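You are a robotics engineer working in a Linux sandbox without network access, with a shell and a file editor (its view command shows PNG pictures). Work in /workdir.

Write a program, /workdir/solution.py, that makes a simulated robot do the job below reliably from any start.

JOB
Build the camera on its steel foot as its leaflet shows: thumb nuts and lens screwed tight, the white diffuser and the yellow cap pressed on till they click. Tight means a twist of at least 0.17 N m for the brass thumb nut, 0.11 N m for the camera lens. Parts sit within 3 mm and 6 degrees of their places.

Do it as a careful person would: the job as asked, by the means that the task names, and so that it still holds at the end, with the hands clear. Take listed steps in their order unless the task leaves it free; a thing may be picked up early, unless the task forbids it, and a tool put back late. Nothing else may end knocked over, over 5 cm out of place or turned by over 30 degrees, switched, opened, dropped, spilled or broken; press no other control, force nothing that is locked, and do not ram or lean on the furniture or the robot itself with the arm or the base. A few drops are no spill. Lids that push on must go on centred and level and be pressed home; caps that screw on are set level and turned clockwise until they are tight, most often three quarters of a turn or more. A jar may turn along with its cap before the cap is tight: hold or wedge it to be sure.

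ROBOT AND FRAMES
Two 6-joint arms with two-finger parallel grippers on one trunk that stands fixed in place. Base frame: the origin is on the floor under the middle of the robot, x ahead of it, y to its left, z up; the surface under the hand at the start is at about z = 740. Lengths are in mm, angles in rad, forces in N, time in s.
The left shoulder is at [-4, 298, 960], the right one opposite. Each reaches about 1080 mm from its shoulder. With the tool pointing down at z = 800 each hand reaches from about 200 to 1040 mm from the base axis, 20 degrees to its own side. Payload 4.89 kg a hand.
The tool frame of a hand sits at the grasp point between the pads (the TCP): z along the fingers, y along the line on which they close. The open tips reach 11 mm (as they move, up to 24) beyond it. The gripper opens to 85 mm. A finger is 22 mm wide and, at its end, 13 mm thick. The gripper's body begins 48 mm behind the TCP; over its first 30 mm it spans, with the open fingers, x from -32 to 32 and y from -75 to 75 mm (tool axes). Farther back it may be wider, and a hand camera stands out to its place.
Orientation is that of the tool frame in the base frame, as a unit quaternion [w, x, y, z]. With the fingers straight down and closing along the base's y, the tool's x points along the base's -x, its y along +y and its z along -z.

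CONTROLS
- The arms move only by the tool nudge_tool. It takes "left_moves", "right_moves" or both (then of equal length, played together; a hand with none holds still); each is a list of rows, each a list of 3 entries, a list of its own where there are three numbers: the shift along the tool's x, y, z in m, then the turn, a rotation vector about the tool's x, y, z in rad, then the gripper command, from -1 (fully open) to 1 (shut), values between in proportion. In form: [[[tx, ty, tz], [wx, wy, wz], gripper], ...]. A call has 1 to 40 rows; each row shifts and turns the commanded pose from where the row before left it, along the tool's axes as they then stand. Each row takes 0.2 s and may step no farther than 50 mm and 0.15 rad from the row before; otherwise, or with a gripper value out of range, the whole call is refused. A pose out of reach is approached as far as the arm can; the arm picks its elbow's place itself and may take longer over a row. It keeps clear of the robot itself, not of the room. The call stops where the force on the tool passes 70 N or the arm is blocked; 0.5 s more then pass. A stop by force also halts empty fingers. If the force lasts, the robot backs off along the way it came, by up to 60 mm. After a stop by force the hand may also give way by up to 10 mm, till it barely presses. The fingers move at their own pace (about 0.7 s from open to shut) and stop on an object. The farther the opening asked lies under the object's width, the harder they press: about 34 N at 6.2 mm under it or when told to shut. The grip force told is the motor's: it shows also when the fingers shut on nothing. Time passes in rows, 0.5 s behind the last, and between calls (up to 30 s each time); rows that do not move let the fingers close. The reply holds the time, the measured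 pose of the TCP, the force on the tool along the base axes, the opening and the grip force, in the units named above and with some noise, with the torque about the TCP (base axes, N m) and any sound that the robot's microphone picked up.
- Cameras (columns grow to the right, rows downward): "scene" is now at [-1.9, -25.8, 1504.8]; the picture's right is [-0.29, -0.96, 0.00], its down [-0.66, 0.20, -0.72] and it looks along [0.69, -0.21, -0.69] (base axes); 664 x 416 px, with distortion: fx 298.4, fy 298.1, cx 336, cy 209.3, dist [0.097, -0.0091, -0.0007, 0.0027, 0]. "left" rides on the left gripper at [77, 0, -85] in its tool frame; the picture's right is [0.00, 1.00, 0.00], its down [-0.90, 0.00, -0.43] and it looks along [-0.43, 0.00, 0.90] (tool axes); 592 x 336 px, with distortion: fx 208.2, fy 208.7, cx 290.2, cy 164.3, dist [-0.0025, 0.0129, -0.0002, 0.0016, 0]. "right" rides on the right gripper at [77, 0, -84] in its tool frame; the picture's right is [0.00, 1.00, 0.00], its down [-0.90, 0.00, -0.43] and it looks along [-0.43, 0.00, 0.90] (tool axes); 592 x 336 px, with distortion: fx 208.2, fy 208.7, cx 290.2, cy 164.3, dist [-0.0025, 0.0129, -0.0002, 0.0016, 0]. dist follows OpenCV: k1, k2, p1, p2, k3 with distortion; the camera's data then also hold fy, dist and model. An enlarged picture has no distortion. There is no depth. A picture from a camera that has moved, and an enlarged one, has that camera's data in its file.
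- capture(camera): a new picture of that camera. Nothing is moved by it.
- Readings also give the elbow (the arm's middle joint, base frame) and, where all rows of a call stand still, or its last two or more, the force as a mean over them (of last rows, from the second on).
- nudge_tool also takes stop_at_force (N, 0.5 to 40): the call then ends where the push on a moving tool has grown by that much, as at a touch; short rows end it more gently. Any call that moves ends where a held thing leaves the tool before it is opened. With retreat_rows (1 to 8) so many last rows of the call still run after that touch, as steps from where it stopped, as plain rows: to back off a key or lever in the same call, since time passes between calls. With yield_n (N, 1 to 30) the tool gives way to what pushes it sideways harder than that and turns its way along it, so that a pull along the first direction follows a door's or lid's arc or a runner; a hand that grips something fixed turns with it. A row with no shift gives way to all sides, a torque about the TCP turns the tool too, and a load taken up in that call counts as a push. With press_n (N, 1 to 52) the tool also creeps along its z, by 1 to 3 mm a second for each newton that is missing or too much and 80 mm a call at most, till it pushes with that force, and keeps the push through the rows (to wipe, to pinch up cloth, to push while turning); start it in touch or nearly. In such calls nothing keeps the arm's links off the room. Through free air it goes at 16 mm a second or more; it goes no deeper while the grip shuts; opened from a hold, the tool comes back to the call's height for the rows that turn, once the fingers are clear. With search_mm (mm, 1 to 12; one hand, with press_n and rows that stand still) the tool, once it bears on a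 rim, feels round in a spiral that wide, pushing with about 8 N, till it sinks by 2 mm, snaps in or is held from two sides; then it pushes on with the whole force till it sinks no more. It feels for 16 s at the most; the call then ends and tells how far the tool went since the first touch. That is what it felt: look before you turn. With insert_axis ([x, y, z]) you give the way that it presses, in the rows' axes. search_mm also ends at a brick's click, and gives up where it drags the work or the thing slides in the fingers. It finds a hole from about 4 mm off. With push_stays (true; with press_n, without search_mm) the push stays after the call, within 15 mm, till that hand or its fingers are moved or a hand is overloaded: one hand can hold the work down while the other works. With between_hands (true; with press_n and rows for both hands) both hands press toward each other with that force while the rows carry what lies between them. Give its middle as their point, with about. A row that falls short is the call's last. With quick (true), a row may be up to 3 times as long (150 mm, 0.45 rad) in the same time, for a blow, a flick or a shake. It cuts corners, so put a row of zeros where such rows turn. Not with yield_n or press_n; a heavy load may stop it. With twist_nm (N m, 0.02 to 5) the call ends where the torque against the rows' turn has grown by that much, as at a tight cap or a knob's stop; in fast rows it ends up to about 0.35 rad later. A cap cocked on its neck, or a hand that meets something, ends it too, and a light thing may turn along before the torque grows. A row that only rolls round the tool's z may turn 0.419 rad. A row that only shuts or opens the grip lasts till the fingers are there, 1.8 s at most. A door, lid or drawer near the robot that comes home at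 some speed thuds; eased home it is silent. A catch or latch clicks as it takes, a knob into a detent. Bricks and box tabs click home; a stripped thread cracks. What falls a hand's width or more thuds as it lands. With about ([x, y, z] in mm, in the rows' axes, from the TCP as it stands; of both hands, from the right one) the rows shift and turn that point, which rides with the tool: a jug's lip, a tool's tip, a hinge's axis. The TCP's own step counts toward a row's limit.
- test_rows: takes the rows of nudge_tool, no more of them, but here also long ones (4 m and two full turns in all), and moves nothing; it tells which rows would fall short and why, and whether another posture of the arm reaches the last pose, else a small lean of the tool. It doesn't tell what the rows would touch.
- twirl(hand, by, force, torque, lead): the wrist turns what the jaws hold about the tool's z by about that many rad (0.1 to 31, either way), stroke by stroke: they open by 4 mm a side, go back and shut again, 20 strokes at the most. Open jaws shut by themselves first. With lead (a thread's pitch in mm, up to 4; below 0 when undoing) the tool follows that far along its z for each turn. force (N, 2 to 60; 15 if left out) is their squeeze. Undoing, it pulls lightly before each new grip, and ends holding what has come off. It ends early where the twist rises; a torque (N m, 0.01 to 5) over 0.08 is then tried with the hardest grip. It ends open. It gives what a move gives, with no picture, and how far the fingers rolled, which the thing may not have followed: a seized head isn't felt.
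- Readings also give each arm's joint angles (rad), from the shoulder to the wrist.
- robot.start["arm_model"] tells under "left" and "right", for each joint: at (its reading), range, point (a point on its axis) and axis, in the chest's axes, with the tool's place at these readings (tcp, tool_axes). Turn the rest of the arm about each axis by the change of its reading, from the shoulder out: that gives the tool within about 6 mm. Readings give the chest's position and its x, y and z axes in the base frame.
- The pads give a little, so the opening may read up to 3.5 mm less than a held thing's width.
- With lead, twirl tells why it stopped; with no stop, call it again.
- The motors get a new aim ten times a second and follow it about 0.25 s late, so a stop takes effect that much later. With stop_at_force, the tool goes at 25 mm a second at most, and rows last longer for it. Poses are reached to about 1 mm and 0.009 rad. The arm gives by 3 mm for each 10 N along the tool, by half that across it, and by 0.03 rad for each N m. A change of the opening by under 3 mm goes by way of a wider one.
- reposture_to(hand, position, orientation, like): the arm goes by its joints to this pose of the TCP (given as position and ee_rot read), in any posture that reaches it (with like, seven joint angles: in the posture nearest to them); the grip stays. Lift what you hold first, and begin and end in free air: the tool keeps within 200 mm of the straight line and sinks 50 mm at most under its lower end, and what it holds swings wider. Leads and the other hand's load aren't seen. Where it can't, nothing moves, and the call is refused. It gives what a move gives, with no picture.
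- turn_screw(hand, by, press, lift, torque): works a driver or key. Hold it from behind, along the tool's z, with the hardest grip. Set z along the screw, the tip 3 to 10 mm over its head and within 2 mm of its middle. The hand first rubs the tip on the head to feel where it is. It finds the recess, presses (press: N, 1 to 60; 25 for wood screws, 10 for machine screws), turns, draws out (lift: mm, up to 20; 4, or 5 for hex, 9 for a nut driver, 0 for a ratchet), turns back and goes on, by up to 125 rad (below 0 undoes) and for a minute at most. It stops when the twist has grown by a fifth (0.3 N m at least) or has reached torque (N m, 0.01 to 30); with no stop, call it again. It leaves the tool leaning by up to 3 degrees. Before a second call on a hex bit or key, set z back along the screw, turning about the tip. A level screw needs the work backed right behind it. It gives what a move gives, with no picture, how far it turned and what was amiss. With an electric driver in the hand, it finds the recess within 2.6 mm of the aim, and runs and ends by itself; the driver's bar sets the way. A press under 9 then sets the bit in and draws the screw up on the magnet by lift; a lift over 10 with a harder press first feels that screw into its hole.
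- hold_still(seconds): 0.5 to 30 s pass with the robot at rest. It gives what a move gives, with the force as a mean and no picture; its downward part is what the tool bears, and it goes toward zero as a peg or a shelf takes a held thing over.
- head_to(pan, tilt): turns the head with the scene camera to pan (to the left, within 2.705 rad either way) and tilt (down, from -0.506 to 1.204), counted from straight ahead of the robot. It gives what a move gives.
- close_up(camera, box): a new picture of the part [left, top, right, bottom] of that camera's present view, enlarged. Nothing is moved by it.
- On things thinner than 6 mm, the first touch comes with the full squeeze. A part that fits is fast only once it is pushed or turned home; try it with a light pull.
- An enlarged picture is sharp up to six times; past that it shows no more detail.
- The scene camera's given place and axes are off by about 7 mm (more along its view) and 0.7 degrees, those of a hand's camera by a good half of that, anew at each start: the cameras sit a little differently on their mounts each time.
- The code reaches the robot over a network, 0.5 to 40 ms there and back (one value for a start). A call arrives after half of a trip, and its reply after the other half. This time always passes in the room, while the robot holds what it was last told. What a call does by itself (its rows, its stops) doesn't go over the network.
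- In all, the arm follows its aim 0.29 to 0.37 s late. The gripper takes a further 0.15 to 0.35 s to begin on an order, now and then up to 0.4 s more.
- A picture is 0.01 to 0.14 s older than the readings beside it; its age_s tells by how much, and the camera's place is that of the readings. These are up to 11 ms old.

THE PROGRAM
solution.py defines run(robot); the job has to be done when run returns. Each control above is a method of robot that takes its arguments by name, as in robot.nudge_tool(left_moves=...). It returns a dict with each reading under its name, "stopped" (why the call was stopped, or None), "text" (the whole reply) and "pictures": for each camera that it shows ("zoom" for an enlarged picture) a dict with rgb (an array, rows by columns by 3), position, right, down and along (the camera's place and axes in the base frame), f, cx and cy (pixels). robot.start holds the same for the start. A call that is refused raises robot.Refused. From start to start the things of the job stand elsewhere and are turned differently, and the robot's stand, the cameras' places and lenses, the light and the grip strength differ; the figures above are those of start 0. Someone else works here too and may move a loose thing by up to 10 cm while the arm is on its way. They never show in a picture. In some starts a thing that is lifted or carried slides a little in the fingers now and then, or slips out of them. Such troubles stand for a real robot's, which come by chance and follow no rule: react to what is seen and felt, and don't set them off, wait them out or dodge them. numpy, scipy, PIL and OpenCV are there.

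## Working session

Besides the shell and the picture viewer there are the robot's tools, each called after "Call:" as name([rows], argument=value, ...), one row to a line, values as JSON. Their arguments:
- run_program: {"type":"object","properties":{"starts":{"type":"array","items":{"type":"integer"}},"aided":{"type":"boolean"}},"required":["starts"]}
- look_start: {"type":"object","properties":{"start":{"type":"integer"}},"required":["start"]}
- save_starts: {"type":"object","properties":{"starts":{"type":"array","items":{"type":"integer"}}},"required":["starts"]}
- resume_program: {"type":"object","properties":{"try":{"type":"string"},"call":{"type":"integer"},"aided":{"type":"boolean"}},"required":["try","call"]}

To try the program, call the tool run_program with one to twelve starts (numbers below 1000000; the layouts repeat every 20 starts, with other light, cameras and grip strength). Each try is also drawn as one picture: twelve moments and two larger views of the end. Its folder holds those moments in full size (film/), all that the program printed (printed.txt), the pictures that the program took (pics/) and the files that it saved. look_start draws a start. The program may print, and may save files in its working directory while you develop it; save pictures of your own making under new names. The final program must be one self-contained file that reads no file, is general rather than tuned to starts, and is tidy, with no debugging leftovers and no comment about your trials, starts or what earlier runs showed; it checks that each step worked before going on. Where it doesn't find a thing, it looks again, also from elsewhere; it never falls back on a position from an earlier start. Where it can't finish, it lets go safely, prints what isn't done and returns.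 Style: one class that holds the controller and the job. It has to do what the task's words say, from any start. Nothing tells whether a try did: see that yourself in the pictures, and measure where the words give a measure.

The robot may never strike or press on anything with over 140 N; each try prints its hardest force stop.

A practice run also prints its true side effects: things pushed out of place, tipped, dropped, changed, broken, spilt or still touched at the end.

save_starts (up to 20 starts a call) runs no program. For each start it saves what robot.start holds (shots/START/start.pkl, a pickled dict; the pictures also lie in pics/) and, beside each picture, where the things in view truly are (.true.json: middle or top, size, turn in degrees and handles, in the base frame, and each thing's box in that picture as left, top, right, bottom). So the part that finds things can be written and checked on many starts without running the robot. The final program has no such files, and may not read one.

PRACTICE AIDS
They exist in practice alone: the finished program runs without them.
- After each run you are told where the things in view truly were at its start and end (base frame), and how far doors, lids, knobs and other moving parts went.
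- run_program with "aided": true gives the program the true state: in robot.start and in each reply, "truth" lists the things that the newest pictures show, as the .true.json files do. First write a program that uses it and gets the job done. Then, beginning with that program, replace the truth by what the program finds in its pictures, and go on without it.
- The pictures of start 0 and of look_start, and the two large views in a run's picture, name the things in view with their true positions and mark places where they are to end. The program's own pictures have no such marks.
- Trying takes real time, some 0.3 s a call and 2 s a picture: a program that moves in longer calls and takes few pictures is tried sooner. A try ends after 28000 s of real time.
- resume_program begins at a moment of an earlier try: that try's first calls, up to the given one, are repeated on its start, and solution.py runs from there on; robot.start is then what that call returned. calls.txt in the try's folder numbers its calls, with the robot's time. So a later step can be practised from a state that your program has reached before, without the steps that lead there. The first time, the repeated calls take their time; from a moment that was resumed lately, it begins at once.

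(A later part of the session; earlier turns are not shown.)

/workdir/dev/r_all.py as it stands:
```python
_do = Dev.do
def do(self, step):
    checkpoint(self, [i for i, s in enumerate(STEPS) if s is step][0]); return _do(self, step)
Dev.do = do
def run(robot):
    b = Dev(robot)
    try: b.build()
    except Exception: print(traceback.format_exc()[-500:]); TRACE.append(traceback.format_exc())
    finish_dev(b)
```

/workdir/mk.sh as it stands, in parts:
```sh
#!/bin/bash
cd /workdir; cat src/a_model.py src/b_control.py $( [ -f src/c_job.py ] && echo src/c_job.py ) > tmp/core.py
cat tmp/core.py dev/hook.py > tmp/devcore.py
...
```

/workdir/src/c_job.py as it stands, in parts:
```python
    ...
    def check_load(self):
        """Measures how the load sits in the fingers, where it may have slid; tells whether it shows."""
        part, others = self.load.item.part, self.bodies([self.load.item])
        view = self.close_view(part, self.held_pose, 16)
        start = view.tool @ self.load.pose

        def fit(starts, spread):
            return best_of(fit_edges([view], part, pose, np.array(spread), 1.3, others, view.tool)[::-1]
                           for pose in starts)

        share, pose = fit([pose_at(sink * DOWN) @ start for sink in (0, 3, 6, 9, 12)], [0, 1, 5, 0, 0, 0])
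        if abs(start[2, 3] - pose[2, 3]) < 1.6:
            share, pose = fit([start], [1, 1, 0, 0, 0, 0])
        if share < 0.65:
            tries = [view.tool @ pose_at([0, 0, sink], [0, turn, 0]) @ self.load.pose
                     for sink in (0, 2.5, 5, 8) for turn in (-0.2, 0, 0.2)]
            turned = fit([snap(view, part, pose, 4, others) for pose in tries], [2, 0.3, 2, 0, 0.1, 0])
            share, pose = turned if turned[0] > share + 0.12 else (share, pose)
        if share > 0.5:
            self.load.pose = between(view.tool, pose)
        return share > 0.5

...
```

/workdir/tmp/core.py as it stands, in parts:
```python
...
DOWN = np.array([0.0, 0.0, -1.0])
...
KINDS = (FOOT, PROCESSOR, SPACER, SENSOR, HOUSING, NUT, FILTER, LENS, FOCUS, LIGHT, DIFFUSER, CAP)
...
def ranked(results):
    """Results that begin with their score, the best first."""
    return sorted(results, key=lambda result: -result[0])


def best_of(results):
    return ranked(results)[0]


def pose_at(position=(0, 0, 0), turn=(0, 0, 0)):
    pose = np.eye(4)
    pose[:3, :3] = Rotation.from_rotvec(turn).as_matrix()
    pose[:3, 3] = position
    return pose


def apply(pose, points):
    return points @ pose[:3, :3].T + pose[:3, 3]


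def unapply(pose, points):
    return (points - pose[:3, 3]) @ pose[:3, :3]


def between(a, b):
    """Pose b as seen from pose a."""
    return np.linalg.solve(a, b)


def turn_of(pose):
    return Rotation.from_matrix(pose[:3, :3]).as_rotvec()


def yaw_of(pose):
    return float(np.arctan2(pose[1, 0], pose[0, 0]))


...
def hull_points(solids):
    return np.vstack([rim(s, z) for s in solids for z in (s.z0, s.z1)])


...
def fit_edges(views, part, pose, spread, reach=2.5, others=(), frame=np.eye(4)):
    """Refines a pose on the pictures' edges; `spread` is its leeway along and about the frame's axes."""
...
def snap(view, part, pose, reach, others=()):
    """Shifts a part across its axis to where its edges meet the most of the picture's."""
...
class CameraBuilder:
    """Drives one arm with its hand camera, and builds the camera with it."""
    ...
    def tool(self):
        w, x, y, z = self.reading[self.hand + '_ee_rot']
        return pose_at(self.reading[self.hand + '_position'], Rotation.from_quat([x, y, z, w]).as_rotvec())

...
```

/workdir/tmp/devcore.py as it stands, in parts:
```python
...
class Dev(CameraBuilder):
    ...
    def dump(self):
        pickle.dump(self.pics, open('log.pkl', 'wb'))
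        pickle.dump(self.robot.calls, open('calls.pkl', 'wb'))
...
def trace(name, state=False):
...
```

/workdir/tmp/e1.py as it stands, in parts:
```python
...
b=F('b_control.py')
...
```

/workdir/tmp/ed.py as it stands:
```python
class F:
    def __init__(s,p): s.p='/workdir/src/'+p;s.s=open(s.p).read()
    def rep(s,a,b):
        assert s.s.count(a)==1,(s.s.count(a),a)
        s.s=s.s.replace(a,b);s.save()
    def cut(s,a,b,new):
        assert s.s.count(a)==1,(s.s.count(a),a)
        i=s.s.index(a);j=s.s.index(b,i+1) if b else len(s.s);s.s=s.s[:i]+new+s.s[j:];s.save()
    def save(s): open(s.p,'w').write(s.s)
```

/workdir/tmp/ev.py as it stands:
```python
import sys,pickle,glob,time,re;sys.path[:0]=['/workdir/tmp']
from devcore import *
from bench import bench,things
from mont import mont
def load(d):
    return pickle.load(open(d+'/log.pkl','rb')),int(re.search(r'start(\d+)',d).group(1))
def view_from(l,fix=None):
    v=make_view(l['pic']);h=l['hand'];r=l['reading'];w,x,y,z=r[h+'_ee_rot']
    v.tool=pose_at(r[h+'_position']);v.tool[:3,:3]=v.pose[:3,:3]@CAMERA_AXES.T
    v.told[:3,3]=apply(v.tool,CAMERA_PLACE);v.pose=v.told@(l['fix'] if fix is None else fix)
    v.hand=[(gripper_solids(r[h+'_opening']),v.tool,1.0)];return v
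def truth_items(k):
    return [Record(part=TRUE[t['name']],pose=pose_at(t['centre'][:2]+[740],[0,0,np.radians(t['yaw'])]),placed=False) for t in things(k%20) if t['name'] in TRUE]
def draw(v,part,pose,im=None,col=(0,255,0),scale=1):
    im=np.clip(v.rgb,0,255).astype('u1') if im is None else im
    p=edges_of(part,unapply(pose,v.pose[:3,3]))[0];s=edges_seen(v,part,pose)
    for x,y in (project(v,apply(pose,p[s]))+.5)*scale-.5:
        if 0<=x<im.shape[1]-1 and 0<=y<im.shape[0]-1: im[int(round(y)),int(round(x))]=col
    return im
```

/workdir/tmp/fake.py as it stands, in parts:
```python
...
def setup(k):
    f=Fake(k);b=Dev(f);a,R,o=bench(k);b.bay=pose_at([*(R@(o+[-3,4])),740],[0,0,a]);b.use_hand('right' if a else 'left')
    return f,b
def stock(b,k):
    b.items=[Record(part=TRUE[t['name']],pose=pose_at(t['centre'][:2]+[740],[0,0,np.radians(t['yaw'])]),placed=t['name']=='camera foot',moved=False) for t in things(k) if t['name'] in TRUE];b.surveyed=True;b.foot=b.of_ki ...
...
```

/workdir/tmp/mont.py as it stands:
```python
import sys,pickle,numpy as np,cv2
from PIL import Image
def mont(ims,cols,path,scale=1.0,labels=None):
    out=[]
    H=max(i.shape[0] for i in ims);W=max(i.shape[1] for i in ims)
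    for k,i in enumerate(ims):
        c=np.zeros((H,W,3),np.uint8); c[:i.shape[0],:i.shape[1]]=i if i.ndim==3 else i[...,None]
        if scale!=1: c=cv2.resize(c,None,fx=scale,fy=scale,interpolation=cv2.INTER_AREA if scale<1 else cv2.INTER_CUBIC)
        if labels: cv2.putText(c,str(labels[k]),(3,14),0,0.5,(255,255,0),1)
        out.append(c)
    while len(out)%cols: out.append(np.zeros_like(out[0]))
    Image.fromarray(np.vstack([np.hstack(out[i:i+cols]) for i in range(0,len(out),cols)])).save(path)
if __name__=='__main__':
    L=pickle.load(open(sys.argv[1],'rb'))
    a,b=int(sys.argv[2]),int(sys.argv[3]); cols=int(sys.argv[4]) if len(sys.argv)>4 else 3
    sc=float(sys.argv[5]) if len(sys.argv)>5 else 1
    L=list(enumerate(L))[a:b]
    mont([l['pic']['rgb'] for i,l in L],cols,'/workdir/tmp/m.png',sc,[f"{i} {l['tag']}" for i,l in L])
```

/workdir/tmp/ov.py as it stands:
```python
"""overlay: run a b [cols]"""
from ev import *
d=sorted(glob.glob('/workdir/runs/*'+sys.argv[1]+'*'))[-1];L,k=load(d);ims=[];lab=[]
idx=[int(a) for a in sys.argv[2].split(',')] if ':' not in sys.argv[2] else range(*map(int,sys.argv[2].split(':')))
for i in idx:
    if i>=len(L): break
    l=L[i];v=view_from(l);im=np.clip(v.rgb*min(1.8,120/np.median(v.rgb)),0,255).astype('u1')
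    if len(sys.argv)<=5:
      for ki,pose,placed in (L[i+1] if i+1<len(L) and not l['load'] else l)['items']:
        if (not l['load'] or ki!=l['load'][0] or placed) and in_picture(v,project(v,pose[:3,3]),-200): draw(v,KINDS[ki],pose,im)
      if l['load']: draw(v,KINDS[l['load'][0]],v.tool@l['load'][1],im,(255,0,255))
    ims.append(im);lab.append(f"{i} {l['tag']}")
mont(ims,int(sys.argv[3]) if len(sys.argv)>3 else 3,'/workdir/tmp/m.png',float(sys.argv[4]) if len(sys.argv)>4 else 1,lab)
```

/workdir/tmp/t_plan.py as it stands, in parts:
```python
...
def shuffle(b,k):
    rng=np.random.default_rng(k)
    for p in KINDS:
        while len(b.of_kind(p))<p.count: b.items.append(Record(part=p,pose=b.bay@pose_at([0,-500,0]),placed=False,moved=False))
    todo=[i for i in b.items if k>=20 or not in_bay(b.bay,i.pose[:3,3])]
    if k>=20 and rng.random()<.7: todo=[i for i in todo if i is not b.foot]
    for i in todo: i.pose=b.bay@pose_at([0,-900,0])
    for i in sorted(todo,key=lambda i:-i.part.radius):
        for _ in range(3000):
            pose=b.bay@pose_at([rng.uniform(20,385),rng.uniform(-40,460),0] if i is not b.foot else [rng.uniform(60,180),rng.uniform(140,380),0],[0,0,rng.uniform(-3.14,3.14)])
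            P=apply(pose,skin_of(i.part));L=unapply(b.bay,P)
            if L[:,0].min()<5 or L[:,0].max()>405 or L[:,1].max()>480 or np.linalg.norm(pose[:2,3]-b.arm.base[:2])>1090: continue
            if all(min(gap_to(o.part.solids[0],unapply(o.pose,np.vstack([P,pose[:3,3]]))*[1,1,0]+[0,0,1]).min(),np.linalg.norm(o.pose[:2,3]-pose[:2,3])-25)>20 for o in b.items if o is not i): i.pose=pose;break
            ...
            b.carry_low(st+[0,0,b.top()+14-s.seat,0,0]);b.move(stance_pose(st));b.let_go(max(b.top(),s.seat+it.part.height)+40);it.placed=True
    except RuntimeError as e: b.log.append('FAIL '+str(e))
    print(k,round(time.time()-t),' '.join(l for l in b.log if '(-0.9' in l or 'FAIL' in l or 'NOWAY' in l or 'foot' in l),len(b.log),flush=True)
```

```bash
cd /workdir/tmp; export OMP_NUM_THREADS=1 OPENBLAS_NUM_THREADS=1; cat > t_cl.py <<'E'
from ev import *
R=[]
for d in sorted(glob.glob('/workdir/runs/01[69]*')+glob.glob('/workdir/runs/021*')):
    L,k=load(d);tr=open(d+'/trace.txt').read()
    cs={int(m[1]) for m in re.finditer(r'c(\d+) check_load',tr)};last=None
    for i,l in enumerate(L):
        c=int(l['tag'].split()[0][1:])
        if c in cs and l['load']:
            v=view_from(l);part=KINDS[l['load'][0]];start=v.tool@l['load'][1]
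            others=[]
            def fit(starts,spread): return best_of(fit_edges([v],part,p,np.array(spread),1.3,others,v.tool)[::-1] for p in starts)
            s1,p1=fit([pose_at(s*DOWN)@start for s in (0,3,6,9,12)],[0,1,5,0,0,0]);s0,p0=fit([start],[1,1,0,0,0,0])
            s2,p2=fit([p1],[3,1,5,0,0,0])
            e0,e1,e2=(unapply(v.tool,p[:3,3])-l['load'][1][:3,3] for p in (p0,p1,p2))
            R.append((d[-11:],c,part.name,s0,e0[0],s1,e1[2],s2,e2[0],e2[2]))
pickle.dump(R,open('cl.pkl','wb'))
for p in KINDS[1:]:
    r=np.array([x[3:] for x in R if x[2]==p.name]);print('%-16s n%d'%(p.name,len(r)),'share0',np.percentile(r[:,0],[0,10,50]),'dx',np.percentile(r[:,1],[0,50,100]),'dz',np.percentile(r[:,3],[0,50,100]),'free dz',np.percentile(r[:,6],[0,10,50,90,100]))
for x in R:
    if abs(x[6])>1.4: print(x[:3],np.array(x[3:]))
E
timeout 570 python3 t_cl.py
```

```text
processor board  n29 share0 [0.83 0.85 0.94] dx [-0.27  0.04  0.74] dz [-1.05 -0.24  2.15] free dz [-1.67 -1.21 -0.71  0.18  1.8 ]
spacer           n70 share0 [0.73 0.82 0.89] dx [-1.19 -0.21  0.46] dz [-2.03 -0.31  1.46] free dz [-1.59 -1.27 -0.21  0.77  1.62]
sensor board     n37 share0 [0.65 0.79 0.88] dx [-0.24  0.07  1.45] dz [-1.13 -0.25  5.05] free dz [-1.75 -1.07 -0.72 -0.22  5.15]
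housing          n27 share0 [0.22 0.47 0.91] dx [-1.14  0.02  0.38] dz [-0.7   0.07 11.37] free dz [-0.76 -0.26  0.    2.14 12.07]
thumb nut        n50 share0 [0.83 0.9  0.97] dx [-1.12 -0.18  0.66] dz [-1.52 -0.24  1.03] free dz [-1.58 -0.2   0.66  1.4   1.72]
colour filter    n26 share0 [0.84 0.86 0.92] dx [-0.66 -0.01  0.55] dz [-1.19  0.03  0.8 ] free dz [-0.81 -0.12  0.73  1.56  2.01]
lens             n35 share0 [0.71 0.73 0.8 ] dx [-0.73 -0.12  0.31] dz [-1.83 -0.23  0.97] free dz [-1.3  -0.79 -0.02  0.6   1.49]
focus ring       n26 share0 [0.78 0.81 0.92] dx [-0.68 -0.02  0.76] dz [-0.8   0.11  0.89] free dz [-0.1   0.36  0.72  1.07  1.13]
light ring       n25 share0 [0.62 0.74 0.8 ] dx [-0.59 -0.03  0.47] dz [-0.46  0.05  0.58] free dz [-0.41 -0.07  0.34  0.62  0.98]
diffuser         n25 share0 [0.85 0.87 0.92] dx [-0.43  0.01  0.3 ] dz [-0.61  0.02  0.4 ] free dz [-0.76 -0.46 -0.05  0.23  0.36]
dust cap         n23 share0 [0.71 0.83 0.91] dx [-0.78  0.04  1.01] dz [-0.74  0.06  1.11] free dz [-0.38 -0.24  0.34  0.7   0.92]
('016_start22', 60, 'processor board') [0.85 0.72 0.99 2.15 0.99 0.16 1.8 ]
('016_start22', 229, 'housing') [ 0.26 -0.16  0.88  6.55  0.88  0.09  6.73]
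('016_start25', 85, 'spacer') [ 0.87 -1.06  0.82 -1.67  0.88 -0.63 -0.82]
('016_start31', 121, 'spacer') [ 0.97 -0.9   0.77 -1.9   0.63 -0.31 -1.47]
('016_start31', 149, 'spacer') [ 0.83  0.46  1.    1.46  0.84 -0.2   1.14]
('016_start33', 149, 'sensor board') [ 0.66  1.45  0.99  5.05  0.99 -0.07  5.15]
('019_start78', 162, 'housing') [0.37 0.07 0.89 3.6  0.9  0.07 3.53]
('019_start78', 188, 'thumb nut') [ 0.92 -1.12  0.95 -1.52  0.91 -0.58 -0.8 ]
('21_start101', 100, 'spacer') [ 0.92 -0.92  0.76 -1.4   0.91 -1.11 -0.3 ]
('21_start104', 100, 'spacer') [ 0.95 -1.19  0.86 -2.03  0.92 -0.47 -1.51]
('21_start105', 300, 'lens') [ 0.83 -0.73  0.83 -1.83  0.85 -0.38 -1.3 ]
('21_start108', 88, 'spacer') [ 0.92 -0.95  0.89 -1.47  0.89 -0.2  -1.18]
('21_start110', 122, 'sensor board') [0.85 1.   0.86 2.62 0.96 0.38 1.29]
('21_start110', 147, 'housing') [ 0.22  0.14  0.52 11.37  0.6  -1.02 12.07]
('21_start110', 155, 'housing') [ 0.53 -1.14  0.51  1.87  0.52  0.42  1.22]
```

```bash
cd /workdir/runs; export OMP_NUM_THREADS=1 OPENBLAS_NUM_THREADS=1; sec(){ grep -v '^ *File\|^ *[~^]' $1/trace.txt | cut -c1-150 | awk -v k=$2 '/^== /{on=($NF==k)} on'; }; sec 021_start110 4;  sec 021_start110 3; cd ../tmp; python3 - <<'E'
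import pickle
L=pickle.load(open('/workdir/runs/021_start110/log.pkl','rb'))
print([(i,l['tag']) for i,l in enumerate(L) if 120<int(l['tag'].split()[0][1:])<170])
E
```

```text
== c136 t245 4
   measure [v41] share 0.99 moved 0.11 -0.07 -0.00 yaw 0.000
c140 measure(housing@<728.6 -517.6 740.0>,v41) -> True
c144 grip(rec,[ 728.64 -517.45  779.68    5.      0.  ]) -> True F[-0.9, 0.4, 1.8] gap 55.7 held [ 729.13 -517.44    0.  ]
c145 carry([ 741.64 -331.69  795.77   -1.09   -0.  ]) -> True F[-0.8, 0.4, -2.4] gap 55.7 held [ 741.66 -332.77   15.1 ]
c146 carry([ 753.83 -155.58  859.1    -1.09   -0.  ]) -> True F[-0.3, 0.1, -2.0] gap 55.7 held [ 753.34 -154.21   79.8 ]
c147 check_load() -> True F[-0.3, 0.1, -2.0] gap 55.7 held [ 753.2  -154.3    68.43]
c151 lower(38.43,3) -> False F[0.2, 0.4, -1.5] gap 55.7 held [ 754.2  -157.2    29.33]
c153 lower(8.50,0.70) -> False F[-2.1, 0.5, -0.8] gap 55.7 held [ 753.71 -155.37   19.44]
c154 lower(14.44,0.70,6) -> True F[-0.8, 0.4, 0.0] gap 55.7 held [ 753.8  -154.7    17.63] STOP
c155 check_load() -> True F[-0.8, 0.4, 0.0] gap 55.7 held [ 754.81 -156.14   15.53] STOP
c156 lower(10.53,0.70,8) -> True F[-1.1, 0.2, 0.6] gap 55.7 held [ 754.81 -156.63   13.75] STOP
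c156 feed(step:housing) -> True F[-1.1, 0.2, 0.6] gap 55.7 held [ 754.81 -156.63   13.75] STOP
c156 put(step:housing) -> True
   inspect [v46] share 0.99 moved -1.47 -0.58 0.00 yaw 0.002
c166 inspect(housing@<754.8 -156.6 753.8>,step:housing) -> True
== c111 t209 3
   measure [v35] share 0.99 moved -0.15 -0.12 0.00 yaw 0.000
c115 measure(sensor board@<748.7 -373.4 740.0>,v35) -> True
c119 grip(rec,[ 748.86 -373.4   767.78    5.43    0.  ]) -> True F[-0.2, 0.1, 0.1] gap 23.7 held [ 748.8  -373.29    0.  ]
c120 carry([ 749.92 -328.97  783.25   -1.1    -0.  ]) -> True F[0.5, -0.1, 0.0] gap 23.7 held [ 749.73 -328.83   16.4 ]
c121 carry([ 754.3  -156.86  846.4    -1.1    -0.  ]) -> True F[-0.4, 0.4, -0.5] gap 23.7 held [ 754.73 -156.23   78.9 ]
c122 check_load() -> True F[-0.4, 0.4, -0.5] gap 23.7 held [ 754.86 -156.17   76.28]
c130 lower(8.50,0.70) -> False F[-0.7, -0.3, -1.1] gap 23.7 held [ 754.71 -156.79   59.39]
c131 lower(18.79,3,6) -> False F[0.0, 0.5, -0.3] gap 23.7 held [ 754.31 -156.69   40.69]
c132 lower(13.09,0.70,6) -> True F[-0.6, -0.7, 0.7] gap 23.7 held [ 754.39 -156.71   36.88] STOP
c132 feed(step:sensor board) -> True F[-0.6, -0.7, 0.7] gap 23.7 held [ 754.39 -156.71   36.88] STOP
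c132 put(step:sensor board) -> True
   inspect [v39] share 0.87 moved -0.53 0.05 0.00 yaw 0.004
c136 inspect(sensor board@<754.4 -156.7 776.9>,step:sensor board) -> True
[(36, 'c122 close_view'), (37, 'c123 close_view'), (38, 'c135 close_view'), (39, 'c136 close_view'), (40, 'c139 take'), (41, 'c140 close_view'), (42, 'c147 close_view'), (43, 'c148 close_view'), (44, 'c155 close_view'), (45, 'c159 close_view'), (46, 'c160 close_view'), (47, 'c162 views_round'), (48, 'c164 views_round'), (49, 'c166 views_round'), (50, 'c169 take')]
```

```bash
cd /workdir/tmp; export OMP_NUM_THREADS=1 OPENBLAS_NUM_THREADS=1; python3 ov.py 021_start110 42,43,44,36 2 1
```

```text
(no output)
```

View /workdir/tmp/m.png

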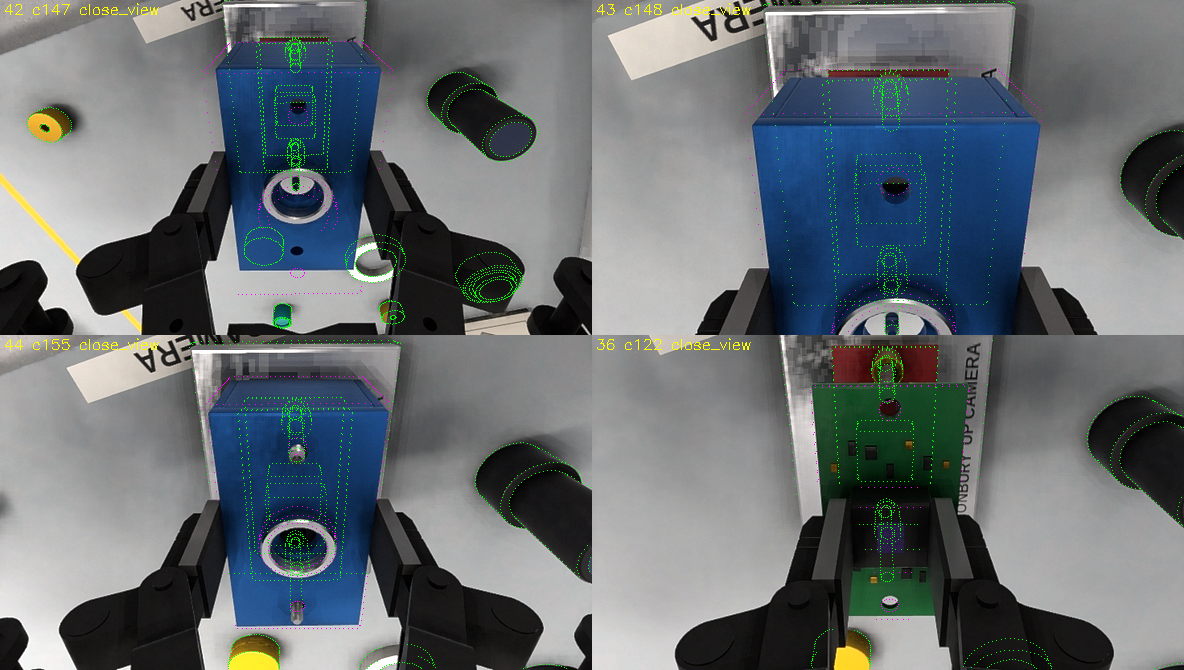

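```bash
cd /workdir/tmp; export OMP_NUM_THREADS=1 OPENBLAS_NUM_THREADS=1; cat > t_cl2.py <<'E'
from ev import *
for d,c0 in (('021_start110',147),('021_start110',122),('016_start22',229),('019_start78',162),('016_start33',149),('016_start22',60)):
    L,k=load('/workdir/runs/'+d)
    for i,l in enumerate(L):
        if int(l['tag'].split()[0][1:])==c0:
            v=view_from(l);part=KINDS[l['load'][0]];lp=l['load'][1];res=[];t=time.time()
            for sink in (0,3,6,9,12,15):
                for turn in (-.2,-.1,0,.1,.2):
                    p=snap(v,part,v.tool@pose_at([0,0,sink],[0,turn,0])@lp,4)
                    p,s=fit_edges([v],part,p,np.array([2,.3,2,0,.1,0]),1.3,[],v.tool);res.append((s,p))
            print(d,part.name,'t%.1f'%(time.time()-t))
            for s,p in ranked(res)[:12:4]:
                m=between(v.tool,p)@np.linalg.inv(lp);print('   %.2f'%s,between(v.tool,p)[:3,3]-lp[:3,3],turn_of(m))
E
python3 t_cl2.py
```

```text
021_start110 housing t5.0
   0.95 [-2.74  0.09 13.39] [0. 0. 0.]
   0.60 [-12.32   0.09   5.59] [ 0.   -0.23  0.  ]
   0.56 [-11.85  -0.19  10.29] [ 0.   -0.19  0.  ]
021_start110 sensor board t3.5
   0.99 [0.19 0.11 1.7 ] [ 0.   -0.01  0.  ]
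   0.88 [-0.21  0.11  0.49] [-0.   -0.07  0.  ]
   0.81 [0.73 0.1  3.74] [-0.    0.07  0.  ]
016_start22 housing t4.8
   0.93 [-0.56 -0.07  6.9 ] [-0.   -0.02  0.  ]
   0.77 [-9.33 -0.32  2.28] [-0.   -0.22  0.  ]
   0.68 [-10.5   -0.28   6.77] [ 0.   -0.22  0.  ]
019_start78 housing t4.9
   0.92 [-0.27  0.14  3.76] [ 0.   -0.01  0.  ]
   0.75 [-3.42  0.08  3.1 ] [ 0.   -0.07  0.  ]
   0.70 [-10.72   0.21  -2.49] [-0.   -0.24 -0.  ]
016_start33 sensor board t3.7
   0.98 [-0.31 -0.07  5.72] [ 0.   -0.01 -0.  ]
   0.85 [-1.06  0.24  7.28] [ 0.   -0.03 -0.  ]
   0.79 [ 0.22 -0.02  7.46] [ 0.    0.06 -0.  ]
016_start22 processor board t3.6
   1.00 [0.36 0.22 1.51] [-0.    0.01 -0.  ]
   0.89 [-0.1   0.04  0.25] [-0.   -0.05  0.  ]
   0.78 [1.4  0.24 5.13] [-0.    0.13 -0.  ]
```

```bash
cd /workdir/tmp; export OMP_NUM_THREADS=1 OPENBLAS_NUM_THREADS=1; cat > e3.py <<'E'
from ed import *
c=F('c_job.py')
c.rep('''        share, pose = fit([pose_at(sink * DOWN) @ start for sink in (0, 3, 6, 9, 12)], [0, 1, 5, 0, 0, 0])
        if abs(start[2, 3] - pose[2, 3]) < 1.6:
            share, pose = fit([start], [1, 1, 0, 0, 0, 0])
        if share < 0.65:
            tries = [view.tool @ pose_at([0, 0, sink], [0, turn, 0]) @ self.load.pose
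                     for sink in (0, 2.5, 5, 8) for turn in (-0.2, 0, 0.2)]
''','''        share, pose = fit([pose_at(sink * DOWN) @ start for sink in sinks], [0, 1, 5, 0, 0, 0])
        if -3.5 < start[2, 3] - pose[2, 3] < 1.6:
            share, pose = fit([start], [1, 1, 0, 0, 0, 0])
        if share < 0.72:
            tries = [view.tool @ pose_at([0, 0, sink], [0, turn, 0]) @ self.load.pose
                     for sink in sinks for turn in (-0.2, 0, 0.2)]
''')
c.rep('''        start = view.tool @ self.load.pose

''','''        start, sinks = view.tool @ self.load.pose, range(0, 19, 3)

''')
E
python3 e3.py; cd ..; ./mk.sh dev/r_all.py; cd tmp; cat > t_cl3.py <<'E'
from ev import *
n=0
for d in sorted(glob.glob('/workdir/runs/01[69]*')+glob.glob('/workdir/runs/021*'))[int(sys.argv[1])::2]:
    L,k=load(d);tr=open(d+'/trace.txt').read()
    cs={int(m[1]) for m in re.finditer(r'c(\d+) check_load',tr)}
    for i,l in enumerate(L):
        c=int(l['tag'].split()[0][1:])
        if c in cs and l['load']:
            v=view_from(l);b=CameraBuilder.__new__(CameraBuilder);b.hand=l['hand'];b.reading=l['reading']
            it=Record(part=KINDS[l['load'][0]],pose=np.eye(4),placed=False);b.items=[it];b.load=Record(item=it,pose=l['load'][1].copy());b.close_view=lambda *a:v
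            ok=b.check_load();e=b.load.pose[:3,3]-l['load'][1][:3,3];tu=turn_of(b.load.pose@np.linalg.inv(l['load'][1]));n+=1
            if not ok or np.abs(e).max()>1.3 or abs(tu).max()>.01: print(d[-11:],c,it.part.name,ok,e,tu)
print(n)
E
(python3 t_cl3.py 0 > o1.txt &); python3 t_cl3.py 1; sleep 15; cat o1.txt
```

```text
016_start33 149 sensor board True [0.02 0.01 5.05] [ 0. -0. -0.]
016_start33 165 sensor board True [-1.53  0.8   5.04] [ 0.  0. -0.]
019_start69 444 dust cap True [ 0.09  0.03 -0.6 ] [ 0.    0.03 -0.  ]
019_start78 162 housing True [-0.    0.13  3.6 ] [-0. -0.  0.]
175
```

```bash
cd /workdir/tmp; export OMP_NUM_THREADS=1 OPENBLAS_NUM_THREADS=1; sleep 20; cat o1.txt;  cd ../runs; sec(){ grep -v '^ *File\|^ *[~^]' $1/trace.txt | cut -c1-190 | awk -v k=$2 '/^== /{on=($NF==k)} on'; }; sec 016_start33 3; sec 021_start109 2 | head -12;  sec 021_start110 11 | head -24; cd ../tmp; python3 - <<'E'
import pickle
L=pickle.load(open('/workdir/runs/016_start33/log.pkl','rb'))
print([(i,l['tag']) for i,l in enumerate(L) if 145<int(l['tag'].split()[0][1:])<170])
E
```

```text
016_start22 60 processor board True [0.02 0.17 2.15] [-0.  0. -0.]
016_start22 229 housing True [ 0.   -0.13  6.55] [-0. -0. -0.]
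019_start60 387 light ring True [0.58 0.14 0.21] [ 0.    0.06 -0.  ]
21_start110 122 sensor board True [-0.02  0.13  2.62] [-0. -0.  0.]
21_start110 147 housing True [-2.74  0.09 13.39] [0. 0. 0.]
21_start110 155 housing True [-1.76  0.23  2.08] [0.   0.03 0.  ]
198
== c124 t239 3
   measure [v37] share 1.00 moved -0.08 0.04 0.00 yaw 0.001
c128 measure(sensor board@<720.3 338.8 740.0>,v37) -> True
c132 grip(rec,[720.49 338.8  767.78   5.26   0.  ]) -> True F[-0.2, 0.7, 0.8] gap 24.1 held [720.75 338.96   0.  ]
c133 carry([668.73 359.52 783.61  -1.51  -0.  ]) -> True F[-0.3, -0.6, -0.2] gap 24.1 held [668.58 358.96  16.1 ]
c134 carry([585.77 392.12 846.9   -1.51  -0.  ]) -> True F[-0.4, 0.1, -0.1] gap 24.1 held [586.11 392.2   79.4 ]
   check_load [v38] share 0.86 moved 0.22 0.07 -0.00 yaw -0.000
c135 check_load() -> True F[-0.4, 0.1, -0.1] gap 24.1 held [586.03 392.41  79.4 ] TRUE [([586.0, 393.0, 826.0], 0)]
   measure_stack [v39] share 0.73 moved -0.25 -0.26 -0.00 yaw 0.008
c142 lower(8.50,0.70) -> False F[0.3, 0.2, -0.3] gap 24.1 held [585.63 392.71  58.9 ]
c143 lower(18.30,3,6) -> True F[-0.3, 0.7, 0.7] gap 24.1 held [585.63 392.61  43.3 ] STOP
c144 lower(15.70,0.70,8) -> True F[0.1, 0.0, 1.1] gap 24.1 held [585.63 392.51  43.3 ] STOP
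c145 lower(15.70,0.70,11) -> True F[0.0, 0.7, 0.8] gap 24.1 held [585.63 392.51  43.3 ] STOP
c146 lower(15.70,0.70,14) -> True F[0.1, -0.8, 1.2] gap 24.1 held [585.73 392.51  43.3 ] STOP
c146 feed(step:sensor board) -> False F[0.1, -0.8, 1.2] gap 24.1 held [585.73 392.51  43.3 ] STOP
c147 lift_off() -> None
c148 carry([585.85 391.9  846.9   -1.51  -0.  ]) -> True F[0.4, 0.7, -0.8] gap 24.1 held [585.72 391.98  79.4 ]
   check_load [v40] share 0.67 moved 1.45 0.85 0.01 yaw 0.000
c149 check_load() -> True F[0.4, 0.7, -0.8] gap 24.1 held [584.77 393.37  79.4 ] TRUE [([586.0, 392.0, 820.0], 0)]
   measure_stack [v41] share 0.76 moved 0.12 -0.59 -0.00 yaw 0.016
c157 lower(8.50,0.70) -> True F[-1.7, 3.1, 0.3] gap 24.1 held [586.36 392.06  63.72] STOP
c158 nudge_tool |stopped in row 3 (left hand): it sank and bears again, or is held from two sides; the commanded pose is now the measured one
c159 lower(16.38,0.70,6) -> True F[0.3, 0.3, 1.6] gap 24.1 held [585.68 392.05  43.88] STOP
c160 lower(16.28,0.70,8) -> True F[0.3, 0.3, 0.9] gap 24.1 held [585.79 392.1   43.78] STOP
c161 lower(16.18,0.70,11) -> True F[-0.5, -0.2, 1.2] gap 24.1 held [585.69 392.    43.28] STOP
c162 lower(15.68,0.70,14) -> True F[-0.2, -0.5, 2.0] gap 24.1 held [586.03 391.67  42.58] STOP
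c162 feed(step:sensor board) -> False F[-0.2, -0.5, 2.0] gap 24.1 held [586.03 391.67  42.58] STOP
c163 lift_off() -> None
c164 carry([587.4  390.67 846.89  -1.5   -0.  ]) -> True F[-0.5, 0.0, 0.7] gap 24.1 held [586.18 392.33  79.5 ]
   check_load [v42] share 0.65 moved -0.05 0.20 -0.00 yaw 0.000
c165 check_load() -> True F[-0.5, 0.0, 0.7] gap 24.1 held [585.98 392.27  79.5 ] TRUE [([587.0, 391.0, 820.0], 1)]
   measure_stack [v43] share 0.80 moved -1.06 -0.40 -0.00 yaw 0.005
c173 lower(8.50,0.70) -> True F[-4.2, 2.6, 1.9] gap 24.1 held [586.44 391.74  62.22] STOP
c174 lower(21.62,3,6) -> True F[-3.3, 2.0, 2.1] gap 24.1 held [586.41 391.7   62.22] STOP
c178 lower(21.71,3,8) -> True F[-3.8, 1.7, 1.6] gap 24.1 held [586.21 391.78  62.01] STOP
c180 lower(21.40,3,11) -> True F[-0.7, 0.3, -0.4] gap 24.1 held [586.15 391.84  61.4 ] STOP
c181 lower(20.80,3,14) -> False F[-3.7, 0.0, 4.6] gap 24.1 held [586.01 391.46  42.61]
c182 lower(15.01,0.70,14) -> True F[-0.3, 1.0, 2.2] gap 24.1 held [586.09 391.66  42.61] STOP
c182 feed(step:sensor board) -> False F[-0.3, 1.0, 2.2] gap 24.1 held [586.09 391.66  42.61] STOP
c183 lift_off() -> None
c183 put(step:sensor board) -> False
c184 carry([688.51 420.04 781.59  -1.57  -0.  ]) -> True F[-1.2, -0.8, -0.4] gap 24.1 held [687.52 420.22  13.5 ]
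c185 lower(26,1.00,3) -> True F[0.4, -0.7, 0.7] gap 24.1 held [687.12 420.22   6.1 ] STOP
c187 set_aside() -> None
   measure [v45] share 1.00 moved 0.21 -0.10 -0.00 yaw -0.001
c191 measure(sensor board@<687.1 420.2 740.0>,v45) -> True
c197 grip(rec,[687.97 418.18 767.78   4.71   0.  ]) -> True F[0.4, -0.3, -0.7] gap 24.1 held [687.8  418.26   0.  ]
c198 carry([664.69 411.33 783.73  -1.49  -0.  ]) -> True F[0.4, -0.6, -0.1] gap 24.1 held [663.97 412.22  15.7 ]
c199 carry([586.92 390.08 847.    -1.49  -0.  ]) -> True F[0.0, 0.5, -0.3] gap 24.1 held [586.35 391.48  79.4 ]
   check_load [v46] share 0.83 moved 0.15 0.12 -0.00 yaw -0.000
c200 check_load() -> True F[0.0, 0.5, -0.3] gap 24.1 held [586.22 391.62  79.4 ] TRUE [([586.0, 392.0, 826.0], 0)]
   measure_stack [v47] share 0.75 moved -0.25 -0.30 -0.00 yaw 0.004
c204 lower(8.50,0.70) -> False F[-0.7, 0.0, -0.5] gap 24.1 held [586.52 391.12  59.  ]
c205 lower(18.40,3,6) -> False F[0.6, -0.7, -0.7] gap 24.1 held [586.87 390.82  40.3 ]
c206 lower(12.70,0.70,6) -> True F[-0.6, 0.4, 1.1] gap 24.1 held [586.81 390.86  37.1 ] STOP
c206 feed(step:sensor board) -> True F[-0.6, 0.4, 1.1] gap 24.1 held [586.81 390.86  37.1 ] STOP
c206 put(step:sensor board) -> True
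   measure_stack [v48] share 0.75 moved -0.25 -0.06 -0.00 yaw -0.003
   inspect [v49] share 0.84 moved -0.06 -0.09 0.00 yaw -0.001
c210 inspect(sensor board@<586.8 390.9 777.1>,step:sensor board) -> True
== c89 t178 2
   measure [v29] share 0.97 moved -0.00 0.04 -0.00 yaw -0.000
c93 measure(spacer@<743.6 361.1 740.0>,v29) -> True
c99 grip(rec,[743.35 361.36 769.1   -0.     0.  ]) -> True F[0.1, 0.1, 0.3] gap 11.6 held [743.23 361.5    0.  ]
c100 carry([662.61 361.4  785.43   0.06   0.  ]) -> True F[-0.2, 0.9, 0.2] gap 11.6 held [662.23 361.09  16.2 ]
c101 SLIP at [628.8, 362.1, 863.7] t196 stopped in row 9 (le
c102 carry([532.93 361.31 849.2    0.06   0.  ]) -> False F[0.2, -0.4, 0.2] gap 0.0 held [630.23 361.19 115.1 ]
c102 put(step:spacer) -> False
c102 carry([629.72 361.58 898.45   0.06   0.  ]) -> False F[0.2, -0.4, 0.2] gap 0.0 held [630.23 361.19 115.1 ]
   free [v30,v31,v32] [661.89 361.92 749.48] tilt 1 share 0.92
   free [v33,v34,v35] [661.9 362.1 748.6] tilt 1 share 0.89
c115 examine(spacer@<630.2 361.2 740.0>,[630.18 361.18 749.04]) -> True
== c386 t1033 11
   measure [v95] share 1.00 moved -0.04 -0.06 0.00 yaw -0.000
c390 measure(diffuser@<907.1 -278.0 740.0>,v95) -> True
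c396 grip(rec,[ 907.26 -278.28  761.25   -2.62    0.  ]) -> True F[0.0, -0.2, -0.3] gap 55.9 held [ 907.06 -277.92    0.  ]
c397 carry([ 852.54 -234.41  777.12   -2.68    0.  ]) -> True F[-1.7, -0.1, 0.0] gap 55.9 held [ 852.06 -233.94   16.  ]
c398 SLIP at [852.7, -234.4, 877.1] t1052 stopped in row 7 (ri
c399 carry([ 755.15 -156.4   897.1    -2.68    0.  ]) -> False F[-0.9, 0.7, -0.3] gap 0.0 held [ 852.14 -234.22  135.3 ]
c399 put(step:diffuser) -> False
c399 carry([ 852.24 -234.34  910.7    -2.68   -0.01]) -> False F[-0.9, 0.7, -0.3] gap 0.0 held [ 852.14 -234.22  135.3 ]
   free [v96,v97,v98] [ 853.33 -233.77  744.21] tilt 1 share 0.97
c406 examine(diffuser@<852.1 -234.2 740.2>,[ 852.11 -234.23  744.73]) -> True
c406 locate(diffuser@<852.1 -234.2 740.2>) -> None
c406 set_aside() -> None
   measure [v100] share 0.97 moved -0.13 0.01 -0.00 yaw -0.000
c410 measure(diffuser@<853.4 -233.7 740.0>,v100) -> True
c416 grip(rec,[ 852.74 -233.95  761.25    1.56    0.  ]) -> True F[-0.9, -0.8, 2.7] gap 56.4 held [ 852.3  -233.88    0.  ]
c417 SLIP at [852.4, -234.9, 862.0] t1081 stopped in row 8 (ri
c418 carry([ 755.22 -156.52  897.4     1.51    0.  ]) -> False F[0.1, -0.1, -0.7] gap 0.1 held [ 852.9 -234.8  119.4]
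c418 put(step:diffuser) -> False
c418 carry([ 852.69 -234.9   895.31    1.56   -0.  ]) -> False F[0.1, -0.1, -0.7] gap 0.1 held [ 852.9 -234.8  119.4]
   free [v101,v102,v103] [ 852.31 -233.33  744.31] tilt 0 share 0.97
c425 examine(diffuser@<852.9 -234.8 740.1>,[ 852.9  -234.79  744.58]) -> True
c425 locate(diffuser@<852.9 -234.8 740.1>) -> None
c425 set_aside() -> None
[(40, 'c149 close_view'), (41, 'c150 close_view'), (42, 'c165 close_view'), (43, 'c166 close_view')]
```

```bash
cd /workdir/tmp; export OMP_NUM_THREADS=1 OPENBLAS_NUM_THREADS=1; cat > e4.py <<'E'
from ed import *
c=F('c_job.py')
c.cut('''        if share < 0.72:
            tries''','''        if share > 0.5:
            self.load.pose''','''        for turns in ([0], [-0.2, 0.2]):
            if share < 0.72:
                tries = [snap(view, part, view.tool @ pose_at([0, 0, sink], [0, turn, 0]) @ self.load.pose, 4, others)
                         for sink in sinks for turn in turns]
                better = fit(tries, [2, 0.3, 2, 0, 0.1 * any(turns), 0])
                share, pose = better if better[0] > share + 0.12 else (share, pose)
''')
E
python3 e4.py; cd ..; ./mk.sh dev/r_all.py; cd tmp; (python3 t_cl3.py 0 > o1.txt; python3 t_cl3.py 1 >> o1.txt) & cat fake.py bench.py | cut -c1-220; cat > t_dist.py <<'E'
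from fake import *
for k in range(20):
    f,b=setup(k);stock(b,k)
    sh=unapply(b.bay,b.arm.base)
    P=np.array([unapply(b.bay,i.pose[:3,3])[:2] for i in b.items]);E=np.vstack([unapply(b.bay,apply(i.pose,hull_points(i.part.solids)))[:,:2] for i in b.items])
    D=[np.linalg.norm(i.pose[:2,3]-b.arm.base[:2]) for i in b.items]
    print(k,b.hand[0],'yaw %.0f'%np.degrees(yaw_of(b.bay)),'robot',unapply(b.bay,np.zeros(3))[:2].round(),'foot',unapply(b.bay,b.foot.pose[:3,3])[:2].round(),'mid',P.min(0).round(),P.max(0).round(),'edge',E.min(0).round(),E.max(0).round(),'far %.0f'%max(D),len(P))
E
python3 t_dist.py
```

```text
"""kinematic stand-in for planning checks"""
import sys,pickle,time;sys.path[:0]=['/workdir/tmp']
from devcore import *
from bench import bench,things
class Fake:
    def __init__(s,k):
        s.start=pickle.load(open(f'/workdir/shots/{k}/start.pkl','rb'));s.r=dict(s.start);s.rows=0
        s.P={h:pose_at(s.r[h+'_position'],[0,np.pi,0]) for h in('left','right')}
    def nudge_tool(s,left_moves=None,right_moves=None,**k):
        h='left' if left_moves else 'right';rows=left_moves or right_moves;assert len(rows)<=40
        for t,w,g in rows:
            assert np.linalg.norm(t)<=.05 and (np.linalg.norm(w)<=.15 or np.linalg.norm(w[:2])==0),(t,w);s.P[h]=s.P[h]@pose_at(np.array(t)*1000,w);s.rows+=1
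        q=Rotation.from_matrix(s.P[h][:3,:3]).as_quat();s.r=dict(s.r);s.r.update({h+'_position':s.P[h][:3,3].tolist(),h+'_ee_rot':[q[3],*q[:3]],h+'_opening':(1-g)*42.5});return s.r
def setup(k):
    f=Fake(k);b=Dev(f);a,R,o=bench(k);b.bay=pose_at([*(R@(o+[-3,4])),740],[0,0,a]);b.use_hand('right' if a else 'left')
    return f,b
def stock(b,k):
    b.items=[Record(part=TRUE[t['name']],pose=pose_at(t['centre'][:2]+[740],[0,0,np.radians(t['yaw'])]),placed=t['name']=='camera foot',moved=False) for t in things(k) if t['name'] in TRUE];b.surveyed=True;b.foot=b.of_ki
if __name__=='__main__':
  for k in (0,2,11,14,18):
    f,b=setup(k);b.picture=lambda *a:(stance_of(b.tool),unapply(b.bay,b.tool[:3,3]));t=time.time()
    print(k,[(np.r_[v[1],v[0][3:]*57].round().astype(int).tolist()) for v in b.scan(0)],f.rows,round(time.time()-t,1))
import json,numpy as np,pickle,cv2
names=['camera foot','processor board','brass spacer','sensor board','camera housing','brass thumb nut','colour filter','camera lens','focus ring','light ring','diffuser ring','dust cap']
FA=(0,1,5,7,8,10,12,14,15,16)
def things(s):
    T={}
    for c in ('scene','left','right'):
        for t in json.load(open(f'/workdir/shots/{s}/pics/000_{c}.true.json'))['things']: T[(t['name'],tuple(t['centre']))]=t
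    return list(T.values())
def bench(s):
    a=-np.pi/4 if s%20 in FA else 0;R=np.array([[np.cos(a),-np.sin(a)],[np.sin(a),np.cos(a)]])
    for t in things(s%20):
        if 'lead' in t['name'] or 'plug' in t['name']:
            u,v=R.T@t['centre'][:2];k=['blue','red','yellow'].index(t['name'].split()[0])
            if 'lead' in t['name']: o=np.array([u-610,v+80*k-138])
            else:
                o=min((np.array([u-708,v+80*k-w]) for w in (155,121)),key=lambda o:abs(o[1]/50-round(o[1]/50)))
            o=np.round(o/50)*50+[505,251];return a,R,o
if __name__=='__main__':
  for s in range(20):
    a,R,o=bench(s);T=[t for t in things(s) if t['name'] in names];Q=np.array([R.T@t['centre'][:2]-o for t in T])
    f=[q for q,t in zip(Q,T) if t['name']=='camera foot'][0]
    far=[(t['name'][:9],q.round().astype(int).tolist(),int(np.hypot(*(np.array(t['centre'][:2])-[60,-420 if a else 420])))) for q,t in zip(Q,T) if (np.hypot(*(np.array(t['centre'][:2])-[60,-420]))>985 if a else q[1]>430)
    print(s,o,'foot',f.round(),'u',Q[:,0].min().round(),Q[:,0].max().round(),'v',Q[:,1].min().round(),Q[:,1].max().round(),far)
  L=pickle.load(open('/workdir/tmp/geo.pkl','rb'))
  H={}
  for s in range(20):
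    d=pickle.load(open(f'/workdir/shots/{s}/start.pkl','rb'))
    for c in ('left','right'):
        im=d['pictures'][c]['rgb'].astype('f4');ch=im/(im.sum(2,keepdims=True)+1);w=np.median(ch[im.sum(2)>200],0);im=im/(3*w)
        a=(im[...,0]-.5*im[...,1]-.5*im[...,2])/(im.max(2)+12);b=.866*(im[...,1]-im[...,2])/(im.max(2)+12);m=np.hypot(a,b);h=np.degrees(np.arctan2(b,a))
        H.setdefault('white',[]).append((w[0]/w[1]*100,w[2]/w[1]))
        for t in json.load(open(f'/workdir/shots/{s}/pics/000_{c}.true.json'))['things']:
            if 'box' not in t: continue
            x0,y0,x1,y1=t['box'];mm=m[y0:y1,x0:x1]
            if mm.size>60 and (mm>.3).mean()>.3:
                k=mm>np.percentile(mm,70);H.setdefault(t['name'],[]).append((np.median(h[y0:y1,x0:x1][k]),np.median(mm[k])))
  for k,v in H.items():
    if k in names+['white']: print(k,len(v),np.percentile(v,[0,10,50,90,100],axis=0).T.round(2).tolist())
0 r yaw -45 robot [-552. -155.] foot [143. 290.] mid [ 42. -40.] [353. 460.] edge [ 32. -46.] [382. 482.] far 1022 14
1 r yaw -45 robot [-552. -205.] foot [110. 236.] mid [72.  0.] [371. 456.] edge [43. -6.] [392. 475.] far 993 14
2 l yaw 0 robot [-502. -255.] foot [108. 151.] mid [ 38. -30.] [332. 453.] edge [ 17. -36.] [361. 488.] far 785 14
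3 l yaw 0 robot [-502. -255.] foot [102. 238.] mid [ 39. -50.] [330. 408.] edge [ 10. -60.] [351. 457.] far 808 14
4 l yaw 0 robot [-502. -205.] foot [102. 224.] mid [98.  3.] [388. 431.] edge [24. -7.] [394. 464.] far 833 14
5 r yaw -45 robot [-552. -205.] foot [130. 255.] mid [ 31. -36.] [369. 438.] edge [ 12. -69.] [379. 471.] far 1052 14
6 l yaw 0 robot [-452. -255.] foot [122. 247.] mid [ 51. -27.] [373. 432.] edge [ 33. -37.] [400. 456.] far 787 14
7 r yaw -45 robot [-552. -205.] foot [146. 158.] mid [32. -2.] [345. 429.] edge [  3. -18.] [398. 450.] far 1036 14
8 r yaw -45 robot [-552. -155.] foot [111. 207.] mid [72. 13.] [371. 440.] edge [ 23. -16.] [400. 461.] far 993 14
9 l yaw 0 robot [-452. -155.] foot [116. 196.] mid [ 88. -17.] [378. 407.] edge [ 32. -56.] [398. 456.] far 786 14
10 r yaw -45 robot [-552. -155.] foot [ 92. 267.] mid [ 58. -45.] [371. 460.] edge [ 17. -54.] [388. 481.] far 981 14
11 l yaw 0 robot [-502. -205.] foot [ 59. 374.] mid [ 59. -38.] [373. 434.] edge [ 12. -75.] [394. 446.] far 826 14
12 r yaw -45 robot [-602. -105.] foot [116. 230.] mid [ 34. -53.] [326. 453.] edge [ 27. -72.] [355. 481.] far 952 14
13 l yaw 0 robot [-502. -155.] foot [ 84. 237.] mid [4. 8.] [379. 438.] edge [ -8. -38.] [400. 462.] far 833 14
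14 r yaw -45 robot [-552. -255.] foot [101. 251.] mid [ 21. -36.] [357. 422.] edge [  9. -67.] [386. 471.] far 1028 14
15 r yaw -45 robot [-552. -155.] foot [173. 290.] mid [28. 22.] [377. 467.] edge [  4. -32.] [406. 479.] far 1019 14
16 r yaw -45 robot [-552. -205.] foot [154. 249.] mid [ 38. -38.] [349. 429.] edge [  7. -84.] [359. 466.] far 1032 13
17 l yaw 0 robot [-452. -255.] foot [116. 230.] mid [ 36. -15.] [338. 454.] edge [ 24. -46.] [362. 473.] far 738 14
18 l yaw 0 robot [-502. -105.] foot [129. 211.] mid [43. -4.] [393. 419.] edge [ 24. -49.] [403. 460.] far 850 14
19 l yaw 0 robot [-452. -205.] foot [ 72. 256.] mid [27. 61.] [366. 437.] edge [3. 7.] [395. 458.] far 778 14
```

```bash
cd /workdir/tmp; export OMP_NUM_THREADS=1 OPENBLAS_NUM_THREADS=1; sed -i 's/rng.uniform(20,385),rng.uniform(-40,460),0/rng.uniform(15,393),rng.uniform(-50,468),0/; s/L\[:,1\].max()>480/L[:,1].max()>486/; s/>1090/>1060/' t_plan.py; python3 - <<'E'
s=open('t_plan.py').read()
s=s.replace("b.log.append('FAIL '+str(e))","b.log.append('FAIL '+str(e)+str([(unapply(b.bay,i.pose[:3,3])[:2].round(),round(np.linalg.norm(i.pose[:2,3]-b.arm.base[:2])),round(yaw_of(between(b.bay,i.pose)),1)) for i in b.items if not i.placed and i.part.name in str(e)])+b.hand)")
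open('t_plan.py','w').write(s)
E
sleep 100; cat o1.txt; (python3 t_plan.py $(seq 20 59) > o2.txt 2>&1 &); timeout 450 python3 t_plan.py $(seq 60 99) > o3.txt 2>&1; cat o2.txt o3.txt | wc -l; cat o2.txt o3.txt | grep 'FAIL\|NOWAY\|foot' | cut -c1-220
```

```text
016_start22 60 processor board True [0.02 0.17 2.15] [-0.  0. -0.]
016_start22 229 housing True [ 0.   -0.13  6.55] [-0. -0. -0.]
21_start110 122 sensor board True [-0.02  0.13  2.62] [-0. -0.  0.]
21_start110 147 housing True [-2.81  0.09 13.42] [0. 0. 0.]
21_start110 155 housing True [-2.8   0.29  1.92] [-0.  0. -0.]
198
80
31 1 FAIL the hand has no room at the housing[(array([333., 415.]), 801, 0.1)]left 5
35 2 FAIL the hand has no room at the housing[(array([188., 434.]), 934, 2.8)]right 6
36 1 FAIL the hand has no room at the housing[(array([166., 413.]), 951, -0.6)]right 5
40 3 FAIL the hand has no room at the housing[(array([276., 428.]), 970, -0.2)]right 6
42 8 foot' foot [106. 281.   0.] 18
54 0 FAIL the hand has no room at the processor board[(array([ 64., 430.]), 979, 2.7)]right 1
56 2 FAIL the hand has no room at the sensor board[(array([330., 375.]), 996, 2.5)]right 5
66 3 FAIL the hand has no room at the housing[(array([194., 390.]), 627, -2.5)]left 5
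71 6 foot'(-0.3) foot [127. 287.   0.] 18
75 2 FAIL the hand has no room at the housing[(array([325., 387.]), 961, -0.6)]right 5
84 9 foot' foot [190. 300.   0.] 19
89 3 FAIL the hand has no room at the housing[(array([306., 329.]), 701, -3.0)]left 7
91 12 foot'(-0.3) foot [ 78. 240.   0.] 21
93 3 FAIL the hand has no room at the housing[(array([266., -21.]), 763, 3.0)]left 7
95 1 FAIL the hand has no room at the housing[(array([309., 361.]), 930, -0.5)]right 5
```

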